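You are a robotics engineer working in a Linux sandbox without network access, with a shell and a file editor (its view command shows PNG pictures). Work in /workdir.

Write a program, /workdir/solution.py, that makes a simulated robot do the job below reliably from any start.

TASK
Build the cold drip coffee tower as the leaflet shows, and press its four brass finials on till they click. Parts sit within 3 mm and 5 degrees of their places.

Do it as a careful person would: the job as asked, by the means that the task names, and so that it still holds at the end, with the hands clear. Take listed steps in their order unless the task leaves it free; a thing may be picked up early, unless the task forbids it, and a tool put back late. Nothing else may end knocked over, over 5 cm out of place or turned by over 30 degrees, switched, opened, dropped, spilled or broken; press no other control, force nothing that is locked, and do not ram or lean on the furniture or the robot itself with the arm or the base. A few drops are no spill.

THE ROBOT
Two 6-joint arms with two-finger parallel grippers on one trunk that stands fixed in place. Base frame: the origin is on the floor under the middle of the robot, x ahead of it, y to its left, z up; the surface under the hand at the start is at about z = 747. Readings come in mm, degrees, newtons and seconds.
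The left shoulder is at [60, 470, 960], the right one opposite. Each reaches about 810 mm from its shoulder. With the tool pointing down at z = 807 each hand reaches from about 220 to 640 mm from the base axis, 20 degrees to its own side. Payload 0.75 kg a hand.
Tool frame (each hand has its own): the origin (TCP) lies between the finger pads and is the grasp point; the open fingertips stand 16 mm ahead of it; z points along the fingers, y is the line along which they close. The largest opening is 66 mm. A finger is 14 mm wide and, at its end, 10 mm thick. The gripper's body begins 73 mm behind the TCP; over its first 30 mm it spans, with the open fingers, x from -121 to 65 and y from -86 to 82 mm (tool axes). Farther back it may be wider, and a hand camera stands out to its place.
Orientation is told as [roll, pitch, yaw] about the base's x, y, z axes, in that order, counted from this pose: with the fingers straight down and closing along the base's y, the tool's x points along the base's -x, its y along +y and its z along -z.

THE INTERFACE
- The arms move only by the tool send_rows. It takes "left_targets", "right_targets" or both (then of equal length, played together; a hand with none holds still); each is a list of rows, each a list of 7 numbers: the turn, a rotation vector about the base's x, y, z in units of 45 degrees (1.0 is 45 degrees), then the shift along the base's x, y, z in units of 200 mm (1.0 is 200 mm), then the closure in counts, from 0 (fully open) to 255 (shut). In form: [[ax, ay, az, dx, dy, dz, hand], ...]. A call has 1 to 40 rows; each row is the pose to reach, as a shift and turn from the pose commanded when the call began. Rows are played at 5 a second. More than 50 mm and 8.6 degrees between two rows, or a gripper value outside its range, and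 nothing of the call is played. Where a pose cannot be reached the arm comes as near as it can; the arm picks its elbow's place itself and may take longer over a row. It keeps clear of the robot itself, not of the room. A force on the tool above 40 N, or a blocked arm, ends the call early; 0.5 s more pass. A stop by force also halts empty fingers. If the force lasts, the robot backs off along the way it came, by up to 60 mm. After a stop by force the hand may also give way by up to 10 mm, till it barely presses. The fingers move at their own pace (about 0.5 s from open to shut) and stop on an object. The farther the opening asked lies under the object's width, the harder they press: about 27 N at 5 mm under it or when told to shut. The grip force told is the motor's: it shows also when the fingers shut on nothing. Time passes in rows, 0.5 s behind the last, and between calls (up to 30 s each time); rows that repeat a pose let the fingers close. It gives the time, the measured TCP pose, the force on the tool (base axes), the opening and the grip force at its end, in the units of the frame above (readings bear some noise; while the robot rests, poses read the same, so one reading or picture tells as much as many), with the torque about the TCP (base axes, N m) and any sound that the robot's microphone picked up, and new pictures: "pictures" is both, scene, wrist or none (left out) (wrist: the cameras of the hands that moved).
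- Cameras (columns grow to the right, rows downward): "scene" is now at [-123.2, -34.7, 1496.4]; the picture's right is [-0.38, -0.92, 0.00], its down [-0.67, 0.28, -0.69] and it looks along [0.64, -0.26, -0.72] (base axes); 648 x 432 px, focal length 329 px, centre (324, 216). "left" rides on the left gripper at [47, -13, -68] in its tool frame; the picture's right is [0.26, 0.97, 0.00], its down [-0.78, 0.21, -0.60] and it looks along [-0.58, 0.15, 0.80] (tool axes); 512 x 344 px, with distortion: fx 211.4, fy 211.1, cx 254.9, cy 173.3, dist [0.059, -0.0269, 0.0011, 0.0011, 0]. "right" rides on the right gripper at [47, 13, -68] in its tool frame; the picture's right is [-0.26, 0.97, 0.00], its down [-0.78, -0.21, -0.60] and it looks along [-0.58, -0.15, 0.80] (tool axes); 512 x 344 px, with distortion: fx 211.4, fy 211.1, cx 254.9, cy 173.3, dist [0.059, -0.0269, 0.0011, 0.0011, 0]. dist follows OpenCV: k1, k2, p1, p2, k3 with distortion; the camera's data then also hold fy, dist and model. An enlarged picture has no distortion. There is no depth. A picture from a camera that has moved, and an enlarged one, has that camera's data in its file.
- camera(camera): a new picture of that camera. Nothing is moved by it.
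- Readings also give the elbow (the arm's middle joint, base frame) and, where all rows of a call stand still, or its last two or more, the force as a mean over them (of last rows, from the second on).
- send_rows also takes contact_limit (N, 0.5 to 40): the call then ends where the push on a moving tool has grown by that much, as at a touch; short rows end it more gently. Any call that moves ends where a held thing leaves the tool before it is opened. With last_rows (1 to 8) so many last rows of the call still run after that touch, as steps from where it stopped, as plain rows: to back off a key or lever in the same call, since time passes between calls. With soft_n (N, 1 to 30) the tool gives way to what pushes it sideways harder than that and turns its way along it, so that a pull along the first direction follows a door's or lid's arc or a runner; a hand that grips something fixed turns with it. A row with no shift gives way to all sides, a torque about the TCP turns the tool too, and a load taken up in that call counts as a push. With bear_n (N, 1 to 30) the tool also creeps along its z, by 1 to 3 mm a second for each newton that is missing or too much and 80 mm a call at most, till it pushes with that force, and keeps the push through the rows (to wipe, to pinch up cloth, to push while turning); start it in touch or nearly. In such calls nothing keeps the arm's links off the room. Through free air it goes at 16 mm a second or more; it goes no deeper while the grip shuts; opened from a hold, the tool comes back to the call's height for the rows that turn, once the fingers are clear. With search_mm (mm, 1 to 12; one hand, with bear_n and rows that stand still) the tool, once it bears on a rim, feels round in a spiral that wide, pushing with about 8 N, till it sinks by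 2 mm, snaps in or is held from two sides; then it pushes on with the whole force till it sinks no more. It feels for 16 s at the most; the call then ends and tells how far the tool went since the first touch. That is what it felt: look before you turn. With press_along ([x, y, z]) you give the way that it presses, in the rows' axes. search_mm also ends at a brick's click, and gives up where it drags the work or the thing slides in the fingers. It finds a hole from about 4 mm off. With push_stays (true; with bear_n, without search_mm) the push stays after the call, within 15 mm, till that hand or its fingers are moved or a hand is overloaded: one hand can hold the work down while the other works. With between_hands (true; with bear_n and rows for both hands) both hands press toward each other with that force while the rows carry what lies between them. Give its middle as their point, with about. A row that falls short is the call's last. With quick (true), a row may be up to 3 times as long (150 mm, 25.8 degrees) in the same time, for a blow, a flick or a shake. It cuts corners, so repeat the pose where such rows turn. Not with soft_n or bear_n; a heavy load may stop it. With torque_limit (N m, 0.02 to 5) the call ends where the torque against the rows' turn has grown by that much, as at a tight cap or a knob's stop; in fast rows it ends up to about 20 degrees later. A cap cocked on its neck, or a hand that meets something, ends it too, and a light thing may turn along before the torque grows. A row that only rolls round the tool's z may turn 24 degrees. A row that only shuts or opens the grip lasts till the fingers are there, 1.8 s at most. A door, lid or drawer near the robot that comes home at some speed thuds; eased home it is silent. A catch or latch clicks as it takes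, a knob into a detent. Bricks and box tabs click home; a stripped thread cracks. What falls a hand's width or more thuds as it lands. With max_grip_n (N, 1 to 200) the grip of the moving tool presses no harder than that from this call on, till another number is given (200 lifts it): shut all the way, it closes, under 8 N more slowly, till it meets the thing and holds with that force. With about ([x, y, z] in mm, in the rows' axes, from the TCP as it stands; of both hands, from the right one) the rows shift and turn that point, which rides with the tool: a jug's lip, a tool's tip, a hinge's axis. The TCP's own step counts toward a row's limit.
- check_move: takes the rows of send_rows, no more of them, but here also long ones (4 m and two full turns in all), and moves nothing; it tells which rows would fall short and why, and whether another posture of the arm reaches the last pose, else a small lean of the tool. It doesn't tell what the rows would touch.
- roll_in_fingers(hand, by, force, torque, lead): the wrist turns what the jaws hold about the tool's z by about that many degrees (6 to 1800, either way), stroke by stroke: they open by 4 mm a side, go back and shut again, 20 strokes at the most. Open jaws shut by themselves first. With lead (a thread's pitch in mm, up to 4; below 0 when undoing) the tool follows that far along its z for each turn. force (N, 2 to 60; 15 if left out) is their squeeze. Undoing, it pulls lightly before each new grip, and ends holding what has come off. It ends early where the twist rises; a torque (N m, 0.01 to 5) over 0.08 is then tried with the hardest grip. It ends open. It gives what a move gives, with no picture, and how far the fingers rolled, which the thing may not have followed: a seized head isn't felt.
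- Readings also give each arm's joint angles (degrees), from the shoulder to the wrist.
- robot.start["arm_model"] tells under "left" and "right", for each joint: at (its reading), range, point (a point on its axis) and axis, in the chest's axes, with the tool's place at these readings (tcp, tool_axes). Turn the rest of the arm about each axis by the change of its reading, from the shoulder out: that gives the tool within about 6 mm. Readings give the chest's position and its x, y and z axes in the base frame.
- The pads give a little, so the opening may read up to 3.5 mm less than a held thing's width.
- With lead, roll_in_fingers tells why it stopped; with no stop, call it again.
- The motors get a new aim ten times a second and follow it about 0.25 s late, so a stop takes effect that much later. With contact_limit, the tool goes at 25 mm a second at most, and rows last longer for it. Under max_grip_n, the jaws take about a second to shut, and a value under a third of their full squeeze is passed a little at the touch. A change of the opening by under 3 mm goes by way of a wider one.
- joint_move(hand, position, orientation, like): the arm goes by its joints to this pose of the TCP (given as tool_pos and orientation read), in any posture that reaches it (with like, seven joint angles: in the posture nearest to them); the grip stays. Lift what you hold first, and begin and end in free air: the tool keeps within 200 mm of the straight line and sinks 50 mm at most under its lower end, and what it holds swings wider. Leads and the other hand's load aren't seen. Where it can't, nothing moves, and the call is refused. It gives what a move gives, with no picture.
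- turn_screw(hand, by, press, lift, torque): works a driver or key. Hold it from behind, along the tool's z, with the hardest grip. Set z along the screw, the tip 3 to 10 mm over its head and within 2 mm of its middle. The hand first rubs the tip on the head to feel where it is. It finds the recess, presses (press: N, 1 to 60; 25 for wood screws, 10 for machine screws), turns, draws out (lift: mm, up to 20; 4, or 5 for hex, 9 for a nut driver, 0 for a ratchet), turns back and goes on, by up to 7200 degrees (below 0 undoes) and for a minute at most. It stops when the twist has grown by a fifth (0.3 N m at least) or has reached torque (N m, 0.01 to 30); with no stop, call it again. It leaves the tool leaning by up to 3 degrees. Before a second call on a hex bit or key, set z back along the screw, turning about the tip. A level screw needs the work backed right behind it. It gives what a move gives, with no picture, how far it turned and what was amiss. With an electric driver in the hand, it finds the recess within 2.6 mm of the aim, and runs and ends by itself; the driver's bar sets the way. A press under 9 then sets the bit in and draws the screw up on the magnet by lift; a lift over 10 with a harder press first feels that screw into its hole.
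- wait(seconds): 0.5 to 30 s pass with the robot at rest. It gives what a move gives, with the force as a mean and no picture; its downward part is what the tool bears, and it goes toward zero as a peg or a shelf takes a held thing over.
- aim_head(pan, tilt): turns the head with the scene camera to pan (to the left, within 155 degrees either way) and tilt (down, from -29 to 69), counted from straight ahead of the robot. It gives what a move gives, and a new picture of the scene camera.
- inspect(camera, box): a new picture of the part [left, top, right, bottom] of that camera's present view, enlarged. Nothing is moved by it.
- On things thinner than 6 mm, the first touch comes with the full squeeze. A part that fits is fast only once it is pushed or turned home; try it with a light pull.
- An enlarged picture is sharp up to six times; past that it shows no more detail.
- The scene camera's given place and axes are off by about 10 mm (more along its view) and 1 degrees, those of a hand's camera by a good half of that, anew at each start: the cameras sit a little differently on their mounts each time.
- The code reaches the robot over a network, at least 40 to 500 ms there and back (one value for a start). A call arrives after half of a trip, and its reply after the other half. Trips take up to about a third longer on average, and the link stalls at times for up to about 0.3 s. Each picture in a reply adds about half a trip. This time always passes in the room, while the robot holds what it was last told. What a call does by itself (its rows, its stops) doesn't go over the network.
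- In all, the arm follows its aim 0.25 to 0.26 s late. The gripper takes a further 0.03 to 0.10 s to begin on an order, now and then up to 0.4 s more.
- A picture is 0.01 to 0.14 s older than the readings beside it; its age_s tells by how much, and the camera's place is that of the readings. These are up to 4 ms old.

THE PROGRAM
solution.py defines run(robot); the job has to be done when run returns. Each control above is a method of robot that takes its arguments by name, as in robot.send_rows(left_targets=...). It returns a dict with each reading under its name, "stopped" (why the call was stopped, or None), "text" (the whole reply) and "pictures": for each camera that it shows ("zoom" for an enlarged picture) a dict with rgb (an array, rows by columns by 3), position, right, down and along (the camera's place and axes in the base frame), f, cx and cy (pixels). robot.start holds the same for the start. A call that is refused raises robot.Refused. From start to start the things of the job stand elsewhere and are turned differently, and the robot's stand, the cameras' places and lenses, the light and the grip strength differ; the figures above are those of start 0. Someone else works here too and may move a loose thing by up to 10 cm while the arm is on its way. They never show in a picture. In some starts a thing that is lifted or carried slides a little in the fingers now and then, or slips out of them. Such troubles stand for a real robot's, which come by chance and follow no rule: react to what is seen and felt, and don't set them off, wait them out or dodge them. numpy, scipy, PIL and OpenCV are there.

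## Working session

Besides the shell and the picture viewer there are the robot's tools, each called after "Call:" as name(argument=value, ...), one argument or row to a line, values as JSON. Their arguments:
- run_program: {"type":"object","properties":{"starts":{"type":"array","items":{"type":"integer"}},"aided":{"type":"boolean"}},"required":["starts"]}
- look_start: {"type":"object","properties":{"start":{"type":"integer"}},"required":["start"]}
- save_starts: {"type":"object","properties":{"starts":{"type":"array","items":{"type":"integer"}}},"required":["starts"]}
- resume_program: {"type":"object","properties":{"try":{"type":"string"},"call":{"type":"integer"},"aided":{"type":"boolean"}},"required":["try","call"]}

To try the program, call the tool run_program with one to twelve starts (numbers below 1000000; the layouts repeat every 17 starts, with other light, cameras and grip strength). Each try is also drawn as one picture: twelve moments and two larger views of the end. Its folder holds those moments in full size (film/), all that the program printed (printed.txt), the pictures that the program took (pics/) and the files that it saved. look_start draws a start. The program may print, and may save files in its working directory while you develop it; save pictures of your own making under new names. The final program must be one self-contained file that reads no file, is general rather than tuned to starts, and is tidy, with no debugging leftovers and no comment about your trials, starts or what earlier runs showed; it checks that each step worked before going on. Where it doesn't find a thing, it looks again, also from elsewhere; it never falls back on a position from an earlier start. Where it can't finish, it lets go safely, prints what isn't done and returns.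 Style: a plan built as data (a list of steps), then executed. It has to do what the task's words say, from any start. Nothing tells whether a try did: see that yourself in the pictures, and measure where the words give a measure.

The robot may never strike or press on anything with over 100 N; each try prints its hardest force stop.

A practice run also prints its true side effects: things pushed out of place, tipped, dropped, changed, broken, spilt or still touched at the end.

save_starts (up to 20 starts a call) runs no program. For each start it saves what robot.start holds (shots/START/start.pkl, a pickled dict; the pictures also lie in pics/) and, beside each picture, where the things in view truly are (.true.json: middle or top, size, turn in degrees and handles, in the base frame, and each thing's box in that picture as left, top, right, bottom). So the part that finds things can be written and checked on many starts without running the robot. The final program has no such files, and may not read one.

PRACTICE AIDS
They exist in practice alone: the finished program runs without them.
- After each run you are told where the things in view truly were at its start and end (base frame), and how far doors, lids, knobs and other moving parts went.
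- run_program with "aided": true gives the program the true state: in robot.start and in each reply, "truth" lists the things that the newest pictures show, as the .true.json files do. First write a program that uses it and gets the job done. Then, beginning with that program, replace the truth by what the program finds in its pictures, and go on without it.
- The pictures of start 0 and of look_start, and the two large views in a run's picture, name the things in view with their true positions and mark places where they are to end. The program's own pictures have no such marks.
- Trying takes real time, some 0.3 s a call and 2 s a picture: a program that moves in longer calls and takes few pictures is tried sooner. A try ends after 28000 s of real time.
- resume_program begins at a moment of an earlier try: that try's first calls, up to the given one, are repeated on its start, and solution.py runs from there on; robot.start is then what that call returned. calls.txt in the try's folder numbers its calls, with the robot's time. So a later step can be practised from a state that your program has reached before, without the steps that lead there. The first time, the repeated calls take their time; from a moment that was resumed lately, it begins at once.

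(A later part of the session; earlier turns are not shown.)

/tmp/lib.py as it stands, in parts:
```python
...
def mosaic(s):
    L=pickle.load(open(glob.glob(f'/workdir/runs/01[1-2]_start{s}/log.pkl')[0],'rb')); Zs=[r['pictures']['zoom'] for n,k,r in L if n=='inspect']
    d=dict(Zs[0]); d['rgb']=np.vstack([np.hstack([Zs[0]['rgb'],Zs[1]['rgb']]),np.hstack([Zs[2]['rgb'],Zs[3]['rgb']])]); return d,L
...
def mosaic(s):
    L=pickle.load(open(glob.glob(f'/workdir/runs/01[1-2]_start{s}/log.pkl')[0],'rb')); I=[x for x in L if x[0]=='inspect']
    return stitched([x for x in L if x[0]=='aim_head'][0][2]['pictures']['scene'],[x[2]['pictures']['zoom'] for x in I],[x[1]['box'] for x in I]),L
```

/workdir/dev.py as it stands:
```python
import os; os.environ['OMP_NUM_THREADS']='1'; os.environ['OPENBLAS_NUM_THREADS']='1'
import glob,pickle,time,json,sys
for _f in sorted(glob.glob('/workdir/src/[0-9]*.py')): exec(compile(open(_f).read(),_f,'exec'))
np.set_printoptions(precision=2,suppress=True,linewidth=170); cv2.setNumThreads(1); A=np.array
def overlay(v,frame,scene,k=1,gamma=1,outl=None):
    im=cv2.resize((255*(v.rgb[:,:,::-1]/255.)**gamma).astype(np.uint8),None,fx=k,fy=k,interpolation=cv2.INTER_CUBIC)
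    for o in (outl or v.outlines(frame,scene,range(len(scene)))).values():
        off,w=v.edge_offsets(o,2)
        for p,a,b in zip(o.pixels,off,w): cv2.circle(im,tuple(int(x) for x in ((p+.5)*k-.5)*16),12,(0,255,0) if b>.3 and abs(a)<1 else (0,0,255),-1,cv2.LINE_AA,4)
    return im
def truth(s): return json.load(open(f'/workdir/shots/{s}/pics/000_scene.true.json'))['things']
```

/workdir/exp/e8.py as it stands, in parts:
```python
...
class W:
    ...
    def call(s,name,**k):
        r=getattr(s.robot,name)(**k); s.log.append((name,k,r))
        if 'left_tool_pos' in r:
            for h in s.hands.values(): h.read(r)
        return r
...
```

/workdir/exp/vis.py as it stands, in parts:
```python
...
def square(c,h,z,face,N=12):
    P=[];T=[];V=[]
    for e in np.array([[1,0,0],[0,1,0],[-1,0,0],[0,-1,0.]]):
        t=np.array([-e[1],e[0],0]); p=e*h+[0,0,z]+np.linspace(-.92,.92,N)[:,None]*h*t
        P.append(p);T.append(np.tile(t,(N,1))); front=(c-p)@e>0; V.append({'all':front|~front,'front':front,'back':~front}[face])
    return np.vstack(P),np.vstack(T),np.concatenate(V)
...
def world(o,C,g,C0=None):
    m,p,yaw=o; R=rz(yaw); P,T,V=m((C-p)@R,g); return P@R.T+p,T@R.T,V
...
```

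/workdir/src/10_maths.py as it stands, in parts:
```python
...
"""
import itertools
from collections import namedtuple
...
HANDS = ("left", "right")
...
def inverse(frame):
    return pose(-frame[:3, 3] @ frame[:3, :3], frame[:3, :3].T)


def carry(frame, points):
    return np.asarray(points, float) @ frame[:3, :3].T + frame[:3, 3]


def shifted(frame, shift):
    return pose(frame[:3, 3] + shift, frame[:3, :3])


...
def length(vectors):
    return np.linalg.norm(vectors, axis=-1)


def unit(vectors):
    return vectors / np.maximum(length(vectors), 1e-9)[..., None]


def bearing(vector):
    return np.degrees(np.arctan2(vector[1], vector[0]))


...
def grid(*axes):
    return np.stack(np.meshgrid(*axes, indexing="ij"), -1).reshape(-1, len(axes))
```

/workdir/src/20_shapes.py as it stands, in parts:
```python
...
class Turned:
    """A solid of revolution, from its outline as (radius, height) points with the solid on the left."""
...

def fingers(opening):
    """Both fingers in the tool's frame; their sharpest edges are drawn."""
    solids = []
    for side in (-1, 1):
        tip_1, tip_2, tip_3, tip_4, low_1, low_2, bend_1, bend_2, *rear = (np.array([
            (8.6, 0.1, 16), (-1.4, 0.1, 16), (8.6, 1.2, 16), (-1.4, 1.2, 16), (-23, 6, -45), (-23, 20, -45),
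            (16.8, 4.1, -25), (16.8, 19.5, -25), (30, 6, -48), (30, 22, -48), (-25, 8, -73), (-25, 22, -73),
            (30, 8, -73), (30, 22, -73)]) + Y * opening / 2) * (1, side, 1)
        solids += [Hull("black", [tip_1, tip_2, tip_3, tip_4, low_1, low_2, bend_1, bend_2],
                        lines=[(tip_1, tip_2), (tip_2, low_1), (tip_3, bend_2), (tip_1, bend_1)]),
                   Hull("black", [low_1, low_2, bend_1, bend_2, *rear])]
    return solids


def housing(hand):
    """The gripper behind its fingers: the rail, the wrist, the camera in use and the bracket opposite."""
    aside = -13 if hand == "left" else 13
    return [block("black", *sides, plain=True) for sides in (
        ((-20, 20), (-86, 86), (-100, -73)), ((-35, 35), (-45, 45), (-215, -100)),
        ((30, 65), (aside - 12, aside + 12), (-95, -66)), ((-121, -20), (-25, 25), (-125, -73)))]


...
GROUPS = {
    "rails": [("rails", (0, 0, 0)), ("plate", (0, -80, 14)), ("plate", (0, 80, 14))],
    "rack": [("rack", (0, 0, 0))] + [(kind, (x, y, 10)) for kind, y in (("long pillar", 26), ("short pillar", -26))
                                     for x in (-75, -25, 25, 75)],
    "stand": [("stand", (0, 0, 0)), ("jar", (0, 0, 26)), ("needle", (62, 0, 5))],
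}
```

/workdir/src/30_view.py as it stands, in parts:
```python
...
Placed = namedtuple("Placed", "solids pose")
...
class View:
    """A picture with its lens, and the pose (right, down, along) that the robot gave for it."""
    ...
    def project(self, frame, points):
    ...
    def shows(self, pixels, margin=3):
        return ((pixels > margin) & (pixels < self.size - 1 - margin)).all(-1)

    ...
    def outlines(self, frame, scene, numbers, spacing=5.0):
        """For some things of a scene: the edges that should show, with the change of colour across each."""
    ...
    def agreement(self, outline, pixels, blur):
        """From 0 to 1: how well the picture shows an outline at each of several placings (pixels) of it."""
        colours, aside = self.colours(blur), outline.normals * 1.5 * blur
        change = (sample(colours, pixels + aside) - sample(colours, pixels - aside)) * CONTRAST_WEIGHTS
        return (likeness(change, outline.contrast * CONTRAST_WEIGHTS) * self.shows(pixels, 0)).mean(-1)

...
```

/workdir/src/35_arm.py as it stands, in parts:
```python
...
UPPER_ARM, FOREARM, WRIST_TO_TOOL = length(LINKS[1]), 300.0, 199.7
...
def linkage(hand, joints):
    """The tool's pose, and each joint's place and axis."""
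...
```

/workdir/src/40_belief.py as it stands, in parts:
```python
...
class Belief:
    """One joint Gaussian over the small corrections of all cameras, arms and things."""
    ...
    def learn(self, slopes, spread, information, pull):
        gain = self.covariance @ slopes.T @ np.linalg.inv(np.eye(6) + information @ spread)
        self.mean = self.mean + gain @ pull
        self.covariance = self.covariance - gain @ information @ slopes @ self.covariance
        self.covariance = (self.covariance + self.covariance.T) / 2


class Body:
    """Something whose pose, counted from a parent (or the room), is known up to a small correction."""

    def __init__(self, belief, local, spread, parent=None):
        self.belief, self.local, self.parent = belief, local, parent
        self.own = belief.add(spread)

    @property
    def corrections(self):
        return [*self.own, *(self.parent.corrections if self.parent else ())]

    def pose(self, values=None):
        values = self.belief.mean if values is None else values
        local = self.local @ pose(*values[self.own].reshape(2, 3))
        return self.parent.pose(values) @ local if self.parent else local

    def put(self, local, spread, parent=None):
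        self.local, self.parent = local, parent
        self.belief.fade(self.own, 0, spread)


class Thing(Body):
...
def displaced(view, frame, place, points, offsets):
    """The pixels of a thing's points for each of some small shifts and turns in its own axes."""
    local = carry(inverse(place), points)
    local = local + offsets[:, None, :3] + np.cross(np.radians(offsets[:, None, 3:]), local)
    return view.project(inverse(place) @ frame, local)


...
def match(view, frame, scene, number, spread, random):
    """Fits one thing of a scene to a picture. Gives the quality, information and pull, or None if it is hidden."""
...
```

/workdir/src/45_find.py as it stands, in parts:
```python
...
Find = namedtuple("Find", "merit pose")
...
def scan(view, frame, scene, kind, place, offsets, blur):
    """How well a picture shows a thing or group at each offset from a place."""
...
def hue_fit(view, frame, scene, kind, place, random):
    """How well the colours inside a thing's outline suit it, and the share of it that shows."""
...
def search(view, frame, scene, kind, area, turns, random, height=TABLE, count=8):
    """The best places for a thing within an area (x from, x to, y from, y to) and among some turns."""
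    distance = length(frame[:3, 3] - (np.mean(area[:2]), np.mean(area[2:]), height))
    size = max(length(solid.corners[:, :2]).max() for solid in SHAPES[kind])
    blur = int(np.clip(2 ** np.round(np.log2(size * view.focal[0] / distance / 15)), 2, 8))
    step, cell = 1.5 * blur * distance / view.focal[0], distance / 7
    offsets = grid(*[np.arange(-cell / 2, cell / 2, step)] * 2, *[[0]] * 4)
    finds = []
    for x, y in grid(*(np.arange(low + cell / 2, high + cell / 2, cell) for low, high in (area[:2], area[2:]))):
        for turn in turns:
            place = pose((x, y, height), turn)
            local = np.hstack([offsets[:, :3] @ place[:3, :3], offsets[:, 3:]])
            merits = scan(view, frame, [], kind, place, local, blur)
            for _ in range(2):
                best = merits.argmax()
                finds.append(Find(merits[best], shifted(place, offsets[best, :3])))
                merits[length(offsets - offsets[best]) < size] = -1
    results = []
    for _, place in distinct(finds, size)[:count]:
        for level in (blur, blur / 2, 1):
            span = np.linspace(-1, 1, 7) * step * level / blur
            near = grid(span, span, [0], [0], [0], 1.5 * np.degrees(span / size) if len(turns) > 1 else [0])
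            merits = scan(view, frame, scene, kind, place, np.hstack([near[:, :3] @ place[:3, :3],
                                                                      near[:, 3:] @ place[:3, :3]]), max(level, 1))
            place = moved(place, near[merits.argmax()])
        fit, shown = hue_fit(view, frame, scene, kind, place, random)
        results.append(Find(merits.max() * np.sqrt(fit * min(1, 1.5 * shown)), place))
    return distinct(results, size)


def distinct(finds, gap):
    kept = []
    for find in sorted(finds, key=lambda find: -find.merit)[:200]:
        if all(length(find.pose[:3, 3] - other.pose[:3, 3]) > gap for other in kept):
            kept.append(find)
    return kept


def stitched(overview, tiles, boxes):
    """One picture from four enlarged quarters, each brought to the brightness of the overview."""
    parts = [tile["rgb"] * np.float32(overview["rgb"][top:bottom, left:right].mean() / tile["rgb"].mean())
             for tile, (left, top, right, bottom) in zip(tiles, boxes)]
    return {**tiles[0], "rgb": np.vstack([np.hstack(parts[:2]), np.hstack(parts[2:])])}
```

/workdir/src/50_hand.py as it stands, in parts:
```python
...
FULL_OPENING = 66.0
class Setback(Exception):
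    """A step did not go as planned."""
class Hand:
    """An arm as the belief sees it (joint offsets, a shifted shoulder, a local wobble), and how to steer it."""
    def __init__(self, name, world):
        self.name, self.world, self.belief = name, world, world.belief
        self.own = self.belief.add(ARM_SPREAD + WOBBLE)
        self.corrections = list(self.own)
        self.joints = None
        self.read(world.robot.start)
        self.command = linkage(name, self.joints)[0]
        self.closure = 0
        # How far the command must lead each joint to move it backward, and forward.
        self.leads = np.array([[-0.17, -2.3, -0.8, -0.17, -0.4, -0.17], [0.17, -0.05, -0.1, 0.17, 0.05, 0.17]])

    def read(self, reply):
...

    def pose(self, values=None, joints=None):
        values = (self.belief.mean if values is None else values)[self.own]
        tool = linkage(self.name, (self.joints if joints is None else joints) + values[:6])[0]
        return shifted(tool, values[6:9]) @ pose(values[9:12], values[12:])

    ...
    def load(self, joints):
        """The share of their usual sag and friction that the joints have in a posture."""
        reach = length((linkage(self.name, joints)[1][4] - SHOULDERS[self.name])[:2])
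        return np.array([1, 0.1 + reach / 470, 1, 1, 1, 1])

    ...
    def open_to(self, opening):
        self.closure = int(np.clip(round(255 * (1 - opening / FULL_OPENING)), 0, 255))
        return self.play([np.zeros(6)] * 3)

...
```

View /workdir/runs/011_start23/film/05_21s.png

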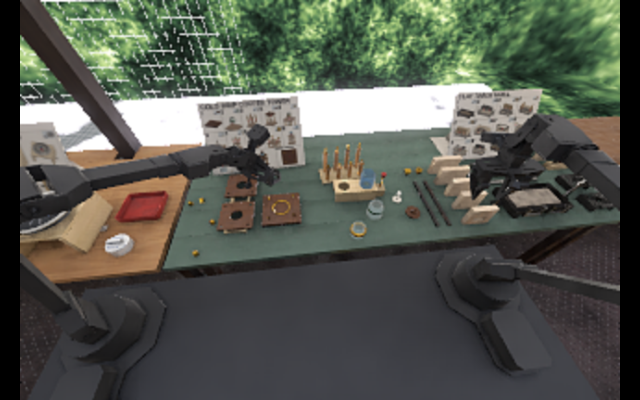

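```bash
cd /workdir; cat > src/60_world.py <<'E'
# ---------------------------------------------------------------- the robot in its room

HEAD_SPREAD = [10, 10, 15, 1.2, 1.2, 1.2]
MOUNT_SPREAD = [3.5, 3.5, 8, 0.5, 0.5, 0.5]
ON_TABLE = [25, 25, 0.3, 0.1, 0.1, 5]
IN_GROUP = [1.0, 1.0, 0.2, 0.4, 0.4, 1.5]
SEEN = 0.3
FOREARM_SHAPE = [Turned("black", (0, -15), (30, -15), (30, FOREARM + 30), (0, FOREARM + 30))]


def middle(thing):
    corners = np.vstack([solid.corners for solid in thing.solids])
    return carry(thing.pose(), (corners.min(0) + corners.max(0)) / 2)


class World:
    """The hands, the cameras and the things on the table, as far as they are known."""

    def __init__(self, robot):
        self.robot, self.belief, self.random = robot, Belief(), np.random.default_rng(0)
        self.hands = {name: Hand(name, self) for name in HANDS}
        self.lenses = {name: View(name, picture) for name, picture in robot.start["pictures"].items()}
        self.cameras = {name: Body(self.belief, inverse(hand.pose()) @ self.lenses[name].given, MOUNT_SPREAD, hand)
                        for name, hand in self.hands.items()}
        self.cameras["scene"] = Body(self.belief, self.lenses["scene"].given, HEAD_SPREAD)
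        self.things, self.clicks = [], 0

    def call(self, control, **arguments):
        try:
            reply = getattr(self.robot, control)(**arguments)
        except self.robot.Refused as refusal:
            raise Setback(f"{control} was refused: {refusal}") from None
        if "left_tool_pos" in reply:
            for hand in self.hands.values():
                hand.read(reply)
        self.clicks += "click" in reply["text"]
        return reply

    def all_of(self, kind):
        return [thing for thing in self.things if thing.kind == kind]

    def other(self, hand):
        return self.hands["left" if hand.name == "right" else "right"]

    def bodies(self):
        return [*self.things, *self.hands.values()]

    def scene(self, without=()):
        """All bodies but some, followed by the forearms."""
        placed = [Placed(body.solids, body.pose()) for body in self.bodies() if body not in without]
        for hand in self.hands.values():
            if hand not in without:
                elbow, _, wrist = linkage(hand.name, hand.joints)[1][2:5]
                along = unit(elbow - wrist)
                across = unit(np.cross(Z, along))
                placed.append(Placed(FOREARM_SHAPE, pose(wrist, np.transpose([across, np.cross(along, across), along]))))
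        return placed

    def aim_head(self, pan, tilt):
        picture = self.call("aim_head", pan=pan, tilt=tilt)["pictures"]["scene"]
        self.lenses["scene"] = View("scene", picture)
        self.cameras["scene"].local = self.lenses["scene"].given
        return picture

    def picture(self, camera, point=None, radius=0):
        """A new view; enlarged round a point, if one is given. None if that point is out of sight."""
        if point is None:
            return View(camera, self.call("camera", camera=camera)["pictures"][camera])
        lens, frame = self.lenses[camera], self.cameras[camera].pose()
        centre, depth = lens.project(frame, point), carry(inverse(frame), point)[2]
        if depth < 20 or not lens.shows(centre):
            return None
        half = np.clip(radius * lens.focal[1] / depth / lens.size[1], 1 / 12, 0.49) * lens.size
        centre = np.clip(centre, half, lens.size - half)
        box = np.round(np.r_[centre - half, centre + half]).astype(int).tolist()
        return View(camera, self.call("inspect", camera=camera, box=box)["pictures"]["zoom"])

    def fit(self, view, body):
        """Learns from how a view shows a body. Gives the quality of the match, or None if it is hidden."""
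        camera = self.cameras[view.camera]
        frame = camera.pose()
        if not view.shows(view.project(frame, middle(body)), -0.4 * view.size[0]):
            return None
        slopes = self.belief.slopes(body, camera)
        blur = np.hypot(0.1, 0.15 * length(body.pose()[:3, 3] - frame[:3, 3]) / view.focal[0])
        spread = slopes @ self.belief.covariance @ slopes.T + np.diag(np.square([blur] * 3 + [0.1] * 3))
        result = match(view, frame, self.scene(), self.bodies().index(body), spread, self.random)
        if result is None:
            return None
        if result[0] > SEEN:
            self.belief.learn(slopes, spread, *result[1:])
        return result[0]

    def look(self, camera, bodies, point=None, radius=0):
        """Takes a picture and fits some bodies to it, in their order. Gives the quality of each that is in sight."""
        view = self.picture(camera, point, radius)
        qualities = {body: self.fit(view, body) for body in bodies} if view else {}
        return {body: quality for body, quality in qualities.items() if quality is not None}

    def near(self, point, radius):
        """The things round a point, the most telling ones first."""
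        things = [thing for thing in self.things if thing.kind not in ("leaflet", "rails")
                  and length(middle(thing)[:2] - point[:2]) < radius]
        return sorted(things, key=lambda thing: -length(thing.solids[0].corners[:, :2]).max())

    def calibrate(self, hand):
        """Finds where a hand's camera sits, from its view of the fingers at several openings."""
        camera, shots = self.cameras[hand.name], []
        for opening in (8, 34, FULL_OPENING):
            hand.open_to(opening)
            shots.append((self.picture(hand.name), hand.opening))
        for blur, reach in ((3, 13), (1, 2.5)):
            span = np.linspace(-reach, reach, 15)
            offsets, frame = grid(span, span, 2 * span, [0], [0], [0]), camera.pose()
            merits = np.zeros(len(offsets))
            for view, opening in shots:
                outline = view.outlines(frame, [Placed(fingers(opening), hand.pose())], [0], 10)[0]
                merits += view.agreement(outline, displaced(view, frame, frame, outline.points, -offsets), blur)
            self.belief.mean[camera.own[:3]] += offsets[merits.argmax(), :3]
        camera.put(camera.local @ pose(self.belief.mean[camera.own[:3]]), [1, 1, 2.5] + MOUNT_SPREAD[3:], hand)
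        for view, hand.opening in shots:
            self.fit(view, hand)
E
cat > src/65_survey.py <<'E'
# ---------------------------------------------------------------- the survey of the table

WORKPLACE = (230, 800, -660, 600)
HEAD_AIM = (-6, 49)
FOUND = 0.42


def yaws(low, high, step):
    return [Z * yaw for yaw in range(low, high, step)]


# What to look for: kind, number, the turns that it may have, and where it may be.
KIT = [
    ("base", 1, yaws(0, 90, 10), WORKPLACE),
    ("stand", 1, yaws(-125, -54, 7), WORKPLACE),
    ("rails", 1, yaws(-125, -54, 7), WORKPLACE),
    ("rack", 1, yaws(-125, -54, 7), WORKPLACE),
    ("carafe", 1, [0 * Z], WORKPLACE),
    ("chamber", 1, [0 * Z], WORKPLACE),
    ("lid", 1, [0 * Z], WORKPLACE),
    ("filter", 1, [0 * Z], WORKPLACE),
    ("finial", 4, [0 * Z], WORKPLACE),
    ("leaflet", 1, yaws(-120, -59, 5), (580, 820, -150, 450)),
]


def panorama(world, pan, tilt):
    """A sharp view of the table from the head, put together from four enlargements."""
    overview = world.aim_head(pan, tilt)
    step, (x, y) = round(overview["f"] * 0.24), world.lenses["scene"].size // 2
    boxes = [[int(x + 3 * step * (i - 1)), int(y + 2 * step * (j - 1)), int(x + 3 * step * i), int(y + 2 * step * j)]
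             for j in (0, 1) for i in (0, 1)]
    tiles = [world.call("inspect", camera="scene", box=box)["pictures"]["zoom"] for box in boxes]
    return View("scene", stitched(overview, tiles, boxes))


def enter(world, view, kind, place):
    """Adds a thing that was found, with those laid out on it, and fits them to the view."""
    things = [Thing(world.belief, kind, place, ON_TABLE)]
    things += [Thing(world.belief, name, pose(at), IN_GROUP, things[0]) for name, at in GROUPS.get(kind, [])[1:]]
    world.things += things
    for thing in things[1:] + things[:1]:
        if thing.kind not in ("leaflet", "rails"):
            world.fit(view, thing)


def survey(world):
    """Finds the whole kit, turning the head further for what does not show at first."""
    for pan, tilt in (HEAD_AIM, (15, 50), (-25, 50), (-6, 42)):
        view = panorama(world, pan, tilt)
        for kind, count, turns, area in KIT:
            missing = count - len(world.all_of(kind))
            if missing:
                finds = search(view, world.cameras["scene"].pose(), world.scene(), kind, area, turns, world.random,
                               count=8 + 3 * missing)
                for merit, place in finds[:missing]:
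                    if merit > FOUND or kind == "leaflet":
                        enter(world, view, kind, place)
        lacking = [kind for kind, count, _, _ in KIT if len(world.all_of(kind)) < count]
        if not lacking:
            break
    return lacking
E
python3 - <<'E'
p='/workdir/src/50_hand.py'; s=open(p).read()
s=s.replace('''        self.closure = 0
''','''        self.closure, self.held, self.housing = 0, None, housing(name)
''')
s=s.replace('''    def pose(self, values=None, joints=None):''','''    @property
    def solids(self):
        return fingers(self.opening) + self.housing

    def pose(self, values=None, joints=None):''')
open(p,'w').write(s)
p='/workdir/src/20_shapes.py'; s=open(p).read()
s=s.replace('''def fingers(opening):''','''@functools.lru_cache(maxsize=64)
def fingers(opening):''')
open(p,'w').write(s)
p='/workdir/src/10_maths.py'; s=open(p).read()
s=s.replace('import itertools','import functools\nimport itertools')
open(p,'w').write(s)
E
cat > /tmp/c.py <<'E'
exec(open('/tmp/lib.py').read())
class Fake:
    Refused=KeyError
    def __init__(s,n):
        s.start=pickle.load(open(f'shots/{n}/start.pkl','rb')); s.L=mosaic(n)[1]; s.i=0
        s.I=[x[2] for x in s.L if x[0]=='inspect']
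    def aim_head(s,**k): return [x for x in s.L if x[0]=='aim_head'][0][2]
    def inspect(s,**k): s.i+=1; return s.I[(s.i-1)%4]
def world_of(n):
    w=World(Fake(n)); mo=mosaic(n)[0]
    global panorama
    def panorama(w,*a): w.aim_head(*a); return View('scene',mo)
    lack=survey(w); return w,View('scene',mo),lack
if __name__=='__main__' and len(sys.argv)>1:
  ims=[]
  s0=search
  def search(*a,**k):
      F=s0(*a,**k); n=4 if a[3]=='finial' else 1; print(a[3][:5],*['%.2f'%f.merit for f in F[:n]],'|%.2f'%(F[n].merit if len(F)>n else 0),end='; '); return F
  for n in map(int,sys.argv[1:]):
    t0=time.time(); w,v,lack=world_of(n); print('\n',n,lack,round(time.time()-t0), w.belief.mean[w.cameras['scene'].own], w.all_of('leaflet')[0].pose()[:2,3])
    ims.append(cv2.resize(overlay(v,w.cameras['scene'].pose(),w.scene(w.hands.values()))[130:760],None,fx=.5,fy=.5,interpolation=cv2.INTER_AREA))
    w.robot=None; w.lenses={}; pickle.dump(w,open(f'/tmp/w{n}.pkl','wb'))
  cv2.imwrite(f'pics/a{sys.argv[1]}.png',np.vstack(ims))
E
python3 /tmp/c.py 17 19 20 22 > /tmp/o1 2>&1 & python3 /tmp/c.py 23 24 25 26 >/tmp/o2 2>&1; wait; cat /tmp/o1 /tmp/o2; python3 -c "
import pickle;L=pickle.load(open('runs/011_start23/log.pkl','rb'));print(L[0][2]['text']);print(L[0][2].keys())"
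```

```text
base 0.70 |0.08; stand 0.72 |0.05; rails 0.71 |0.29; rack 0.88 |0.02; caraf 0.84 |0.25; chamb 0.79 |0.12; lid 0.78 |0.20; filte 0.93 |0.44; finia 0.81 0.79 0.79 0.56 |0.53; leafl 0.48 |0.13; 
 17 [] 44 [-0.66  4.92  0.12  1.33  0.18 -0.32] [710.2   99.64]
base 0.65 |0.06; stand 0.81 |0.08; rails 0.71 |0.06; rack 0.62 |0.06; caraf 0.84 |0.18; chamb 0.65 |0.12; lid 0.77 |0.18; filte 0.96 |0.31; finia 0.78 0.73 0.72 0.72 |0.57; leafl 0.34 |0.13; 
 19 [] 31 [  0.58  -6.87 -15.29   0.02  -0.07   0.13] [656.28  95.4 ]
base 0.77 |0.07; stand 0.74 |0.08; rails 0.63 |0.07; rack 0.85 |0.06; caraf 0.88 |0.24; chamb 0.77 |0.16; lid 0.77 |0.25; filte 0.93 |0.36; finia 0.74 0.74 0.73 0.70 |0.56; leafl 0.15 |0.12; 
 20 [] 32 [ 0.51 -0.13  1.42 -0.03 -0.24  0.31] [899.61  39.56]
base 0.79 |0.09; stand 0.85 |0.11; rails 0.66 |0.08; rack 0.90 |0.07; caraf 0.90 |0.27; chamb 0.76 |0.12; lid 0.78 |0.24; filte 0.96 |0.28; finia 0.81 0.80 0.79 0.78 |0.51; leafl 0.17 |0.15; 
 22 [] 34 [ 1.74  0.53  2.15  0.36 -0.55  0.73] [915.56 -93.92]
base 0.77 |0.08; stand 0.64 |0.05; rails 0.52 |0.10; rack 0.81 |0.07; caraf 0.90 |0.25; chamb 0.80 |0.15; lid 0.78 |0.22; filte 0.93 |0.31; finia 0.77 0.75 0.74 0.73 |0.56; leafl 0.20 |0.13; 
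 23 [] 42 [-0.94 -0.28 14.41 -0.66  0.15 -0.13] [738.99  49.49]
base 0.82 |0.10; stand 0.77 |0.07; rails 0.50 |0.08; rack 0.86 |0.05; caraf 0.91 |0.25; chamb 0.80 |0.14; lid 0.80 |0.23; filte 0.97 |0.36; finia 0.81 0.74 0.74 0.73 |0.57; leafl 0.36 |0.12; 
 24 [] 31 [-0.62 -2.61  3.5  -0.79  0.24 -0.43] [722.16 107.04]
base 0.69 |0.08; stand 0.70 |0.06; rails 0.64 |0.07; rack 0.85 |0.10; caraf 0.89 |0.26; chamb 0.79 |0.14; lid 0.78 |0.20; filte 0.97 |0.36; finia 0.81 0.80 0.74 0.56 |0.56; leafl 0.25 |0.08; 
 25 [] 29 [ 1.75  2.41 -1.01  0.91 -0.52  1.07] [789.34 150.01]
base 0.56 |0.10; stand 0.77 |0.08; rails 0.65 |0.10; rack 0.87 |0.11; caraf 0.89 |0.23; chamb 0.79 |0.11; lid 0.75 |0.22; filte 0.97 |0.32; finia 0.78 0.77 0.77 0.75 |0.56; leafl 0.37 |0.20; 
 26 [] 31 [ -0.24  -7.89 -24.25  -0.07   0.32  -0.37] [735.66 312.94]
t: 1.6
left_tool_pos: [343.9, 86.1, 1047.2]
left_orientation: [0.1, 0.2, 0.0]
left_contact_force: [-6.7, 9.8, -6.4]
left_ft_torque: [-0.11, -0.16, 0.04]
left_grip_width: 65.8
left_grasp_force: 0.0
left_joint angles: [53.5, 25.0, 0.0, 57.3, 0.1, 97.9, 53.4]
left_elbow: [168.6, 325.7, 1207.4]
right_tool_pos: [357.5, -216.3, 1024.8]
right_orientation: [-0.2, 0.6, 0.1]
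right_contact_force: [0.9, 2.1, 0.4]
right_ft_torque: [-0.04, -0.06, -0.03]
right_grip_width: 66.2
right_grasp_force: 0.1
right_joint angles: [40.3, 6.7, 0.0, 88.3, 0.2, 85.6, 40.2]
right_elbow: [132.5, -411.5, 1248.8]
left joints allow a turn about the tool's z of: [220.0, -120.0]
chest position: [0.1, -0.1, 959.9]
chest axes: [[1.0, 0.0, 0.0], [0.0, 1.0, 0.0], [0.0, 0.0, 1.0]]
head pan, tilt: [-13.1, 59.2]
dict_keys(['stopped', 'text', 't', 'left_tool_pos', 'left_orientation', 'left_contact_force', 'left_ft_torque', 'left_grip_width', 'left_grasp_force', 'left_joint angles', 'left_elbow', 'right_tool_pos', 'right_orientation', 'right_contact_force', 'right_ft_torque', 'right_grip_width', 'right_grasp_force', 'right_joint angles', 'right_elbow', "left joints allow a turn about the tool's z of", 'chest position', 'chest axes', 'head pan, tilt', 'pictures'])
```

View /workdir/pics/a17.png

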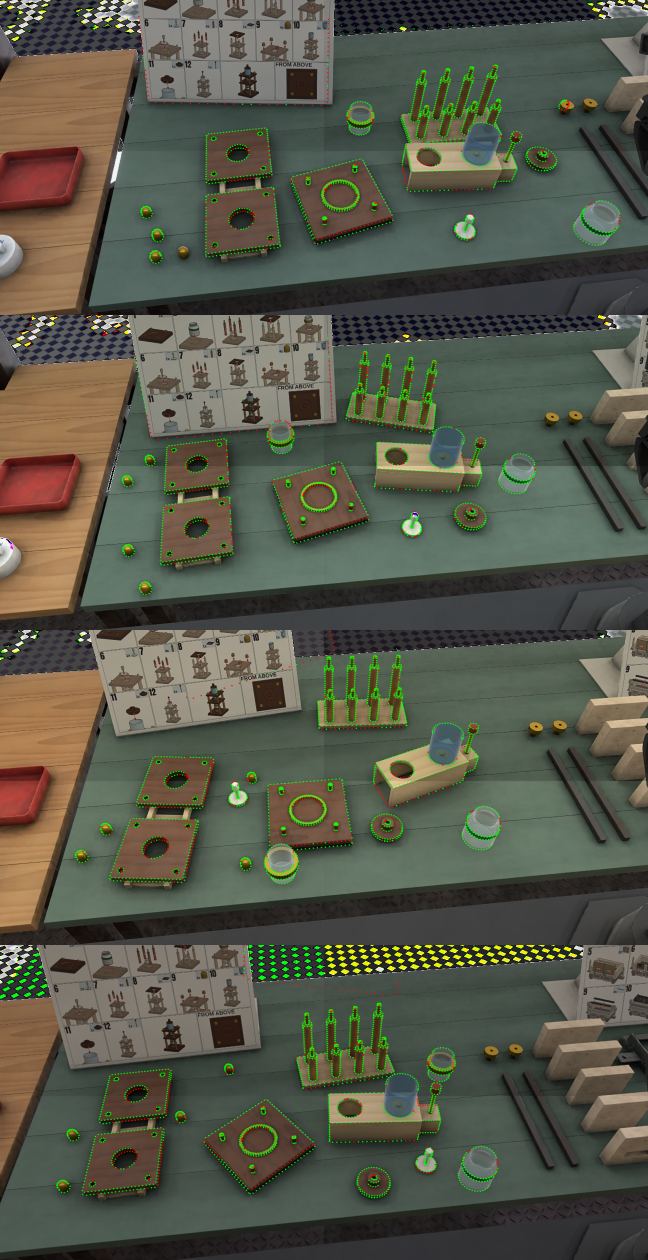

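```bash
cd /workdir; cat > /tmp/d.py <<'E'
import sys; sys.argv=sys.argv[:1]
exec(open('/tmp/c.py').read())
for n,row,c in ((17,0,[(145,101),(332,104)]),(19,315,[(148,436),(335,423)]),(20,630,[(115,735),(300,709)]),(22,945,[(70,1068),(260,1048)])):
    w=pickle.load(open(f'/tmp/w{n}.pkl','rb')); v=View('scene',mosaic(n)[0]); fr=w.cameras['scene'].pose(); P=[]
    for x,y in c:
        r=fr[:3,:3]@np.r_[(A([2*x,130+2*(y-row)])-v.centre)/v.focal,1]; P.append(fr[:3,3]+r*(747-fr[2,3])/r[2])
    p=pose(np.mean(P,0),Z*bearing(P[1]-P[0])); print(n,np.mean(P,0),length(P[1]-P[0]),bearing(P[1]-P[0]))
    for b in (8,4,2,1): print(b,scan(v,fr,[],'leaflet',p,grid(np.arange(-20,21,2.),np.arange(-10,11,2.),[0],[0],[0],[-1,0,1]),b).max(),end=' ')
    print(hue_fit(v,fr,[],'leaflet',p,rg))
    F=search(v,fr,w.scene(w.all_of('leaflet')),'leaflet',(580, 820, -150, 450),yaws(-120,-59,5),rg); print([(round(f.merit,2),f.pose[:2,3],bearing(f.pose[:,0])) for f in F])
E
python3 /tmp/d.py
```

```text
17 [714.67  98.79 747.  ] 432.17712148120165 -96.88615781976556
8 0.7030853008261349 4 0.6603590360848988 2 0.6022173305065651 1 0.6140252671354547 (np.float64(0.7936417562321587), np.float64(1.0))
[(np.float64(0.47), array([710.2 ,  99.64]), np.float64(-96.7858909995038)), (np.float64(0.14), array([917.62, 470.49]), np.float64(-98.21410900049621)), (np.float64(0.11), array([ 901.2 , -168.77]), np.float64(-61.38902633294739)), (np.float64(0.08), array([ 589.97, -165.84]), np.float64(-127.73886099784976)), (np.float64(0.02), array([557.71, 349.09]), np.float64(-113.05486833526301))]
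19 [661.92  97.29 747.  ] 425.80376949237905 -90.41363818213284
8 0.8297167522257517 4 0.7898818506312557 2 0.604438789056678 1 0.6240765922469717 (np.float64(0.794639480658043), np.float64(1.0))
[(np.float64(0.34), array([656.28,  95.4 ]), np.float64(-88.69998981598108)), (np.float64(0.14), array([ 908.89, -163.82]), np.float64(-55.529025030696246)), (np.float64(0.1), array([905.88, 474.46]), np.float64(-95.3257988957279)), (np.float64(0.08), array([ 590.21, -171.62]), np.float64(-124.6742011042721)), (np.float64(0.06), array([589.61, 346.52]), np.float64(-55.732251165664586))]
20 [734.5  170.95 747.  ] 424.931183353154 -84.31778429816815
8 0.6516075920297374 4 0.6571603981309706 2 0.5440011931470059 1 0.6025352701008209 (np.float64(0.7048792308338544), np.float64(1.0))
[(np.float64(0.15), array([899.61,  39.56]), np.float64(-67.46815144791651)), (np.float64(0.12), array([731.73, 310.88]), np.float64(-91.82869534649117)), (np.float64(0.1), array([ 711.81, -172.85]), np.float64(-118.21614113240126))]
22 [690.62 273.42 747.  ] 424.04434193203264 -88.18531441900925
8 0.6980218204022497 4 0.736334606705213 2 0.6723782280828493 1 0.6729136478457476 (np.float64(0.7683120921943831), np.float64(1.0))
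[(np.float64(0.17), array([915.56, -93.92]), np.float64(-108.0090217416145)), (np.float64(0.15), array([651.43,  48.01]), np.float64(-104.80670186519934)), (np.float64(0.15), array([689.22, 354.29]), np.float64(-91.79768012358484))]
```

```bash
cd /workdir; python3 - <<'E'
p='/workdir/src/45_find.py'; s=open(p).read()
s=s.replace('''            for _ in range(2):
                best = merits.argmax()
                finds.append(Find(merits[best], shifted(place, offsets[best, :3])))
                merits[length(offsets - offsets[best]) < size] = -1
    results = []
    for _, place in distinct(finds, size)[:count]:
        for level in (blur, blur / 2, 1):''','''            for _ in range(5):
                best = merits.argmax()
                finds.append(Find(merits[best], shifted(place, offsets[best, :3])))
                merits[length(offsets - offsets[best]) < gap] = -1
    results = []
    for _, place in distinct(finds, gap)[:count]:
        for level in (blur, blur / 2, blur / 4, 1):''')
s=s.replace("step, cell = 1.5 * blur * distance / view.focal[0], distance / 7","step, cell, gap = 1.5 * blur * distance / view.focal[0], distance / 7, min(size, 40)")
s=s.replace("return distinct(results, size)","return distinct(results, gap)")
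open(p,'w').write(s)
p='/workdir/src/20_shapes.py'; s=open(p).read()
s=s.replace('205','212')
open(p,'w').write(s)
E
python3 /tmp/c.py 17 19 20 22 > /tmp/o1 2>&1 & python3 /tmp/c.py 23 24 25 26 >/tmp/o2 2>&1; wait; cat /tmp/o1 /tmp/o2 | sed 's/base.*finia/finia/'
```

```text
finia 0.81 0.79 0.79 0.78 |0.11; leafl 0.59 |0.34; 
 17 [] 40 [-0.79  3.97 -1.56  1.24  0.18 -0.28] [710.38  96.46]
finia 0.80 0.73 0.71 0.70 |0.09; leafl 0.78 |0.35; 
 19 [] 33 [  0.67  -6.84 -16.    -0.01  -0.12   0.12] [657.53  93.15]
finia 0.74 0.74 0.73 0.69 |0.56; leafl 0.56 |0.36; 
 20 [] 37 [ 0.37 -0.09  1.5  -0.03 -0.24  0.32] [727.61 166.4 ]
finia 0.81 0.80 0.79 0.76 |0.56; leafl 0.65 |0.53; 
 22 [] 39 [ 1.75  0.47  2.06  0.35 -0.55  0.73] [686.27 269.07]
finia 0.77 0.75 0.75 0.73 |0.56; leafl 0.66 |0.28; 
 23 [] 38 [-0.88 -0.18 15.49 -0.68  0.13 -0.03] [721.62 182.14]
finia 0.80 0.74 0.73 0.73 |0.13; leafl 0.77 |0.31; 
 24 [] 33 [-0.69 -2.91  3.73 -0.79  0.24 -0.41] [723.88 104.06]
finia 0.81 0.80 0.76 0.74 |0.56; leafl 0.52 |0.42; 
 25 [] 35 [ 1.82  2.2  -1.27  0.89 -0.52  1.09] [797.69 148.3 ]
finia 0.77 0.77 0.77 0.75 |0.57; leafl 0.68 |0.37; 
 26 [] 33 [ -0.18  -8.11 -24.21  -0.09   0.31  -0.39] [724.36 217.43]
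```

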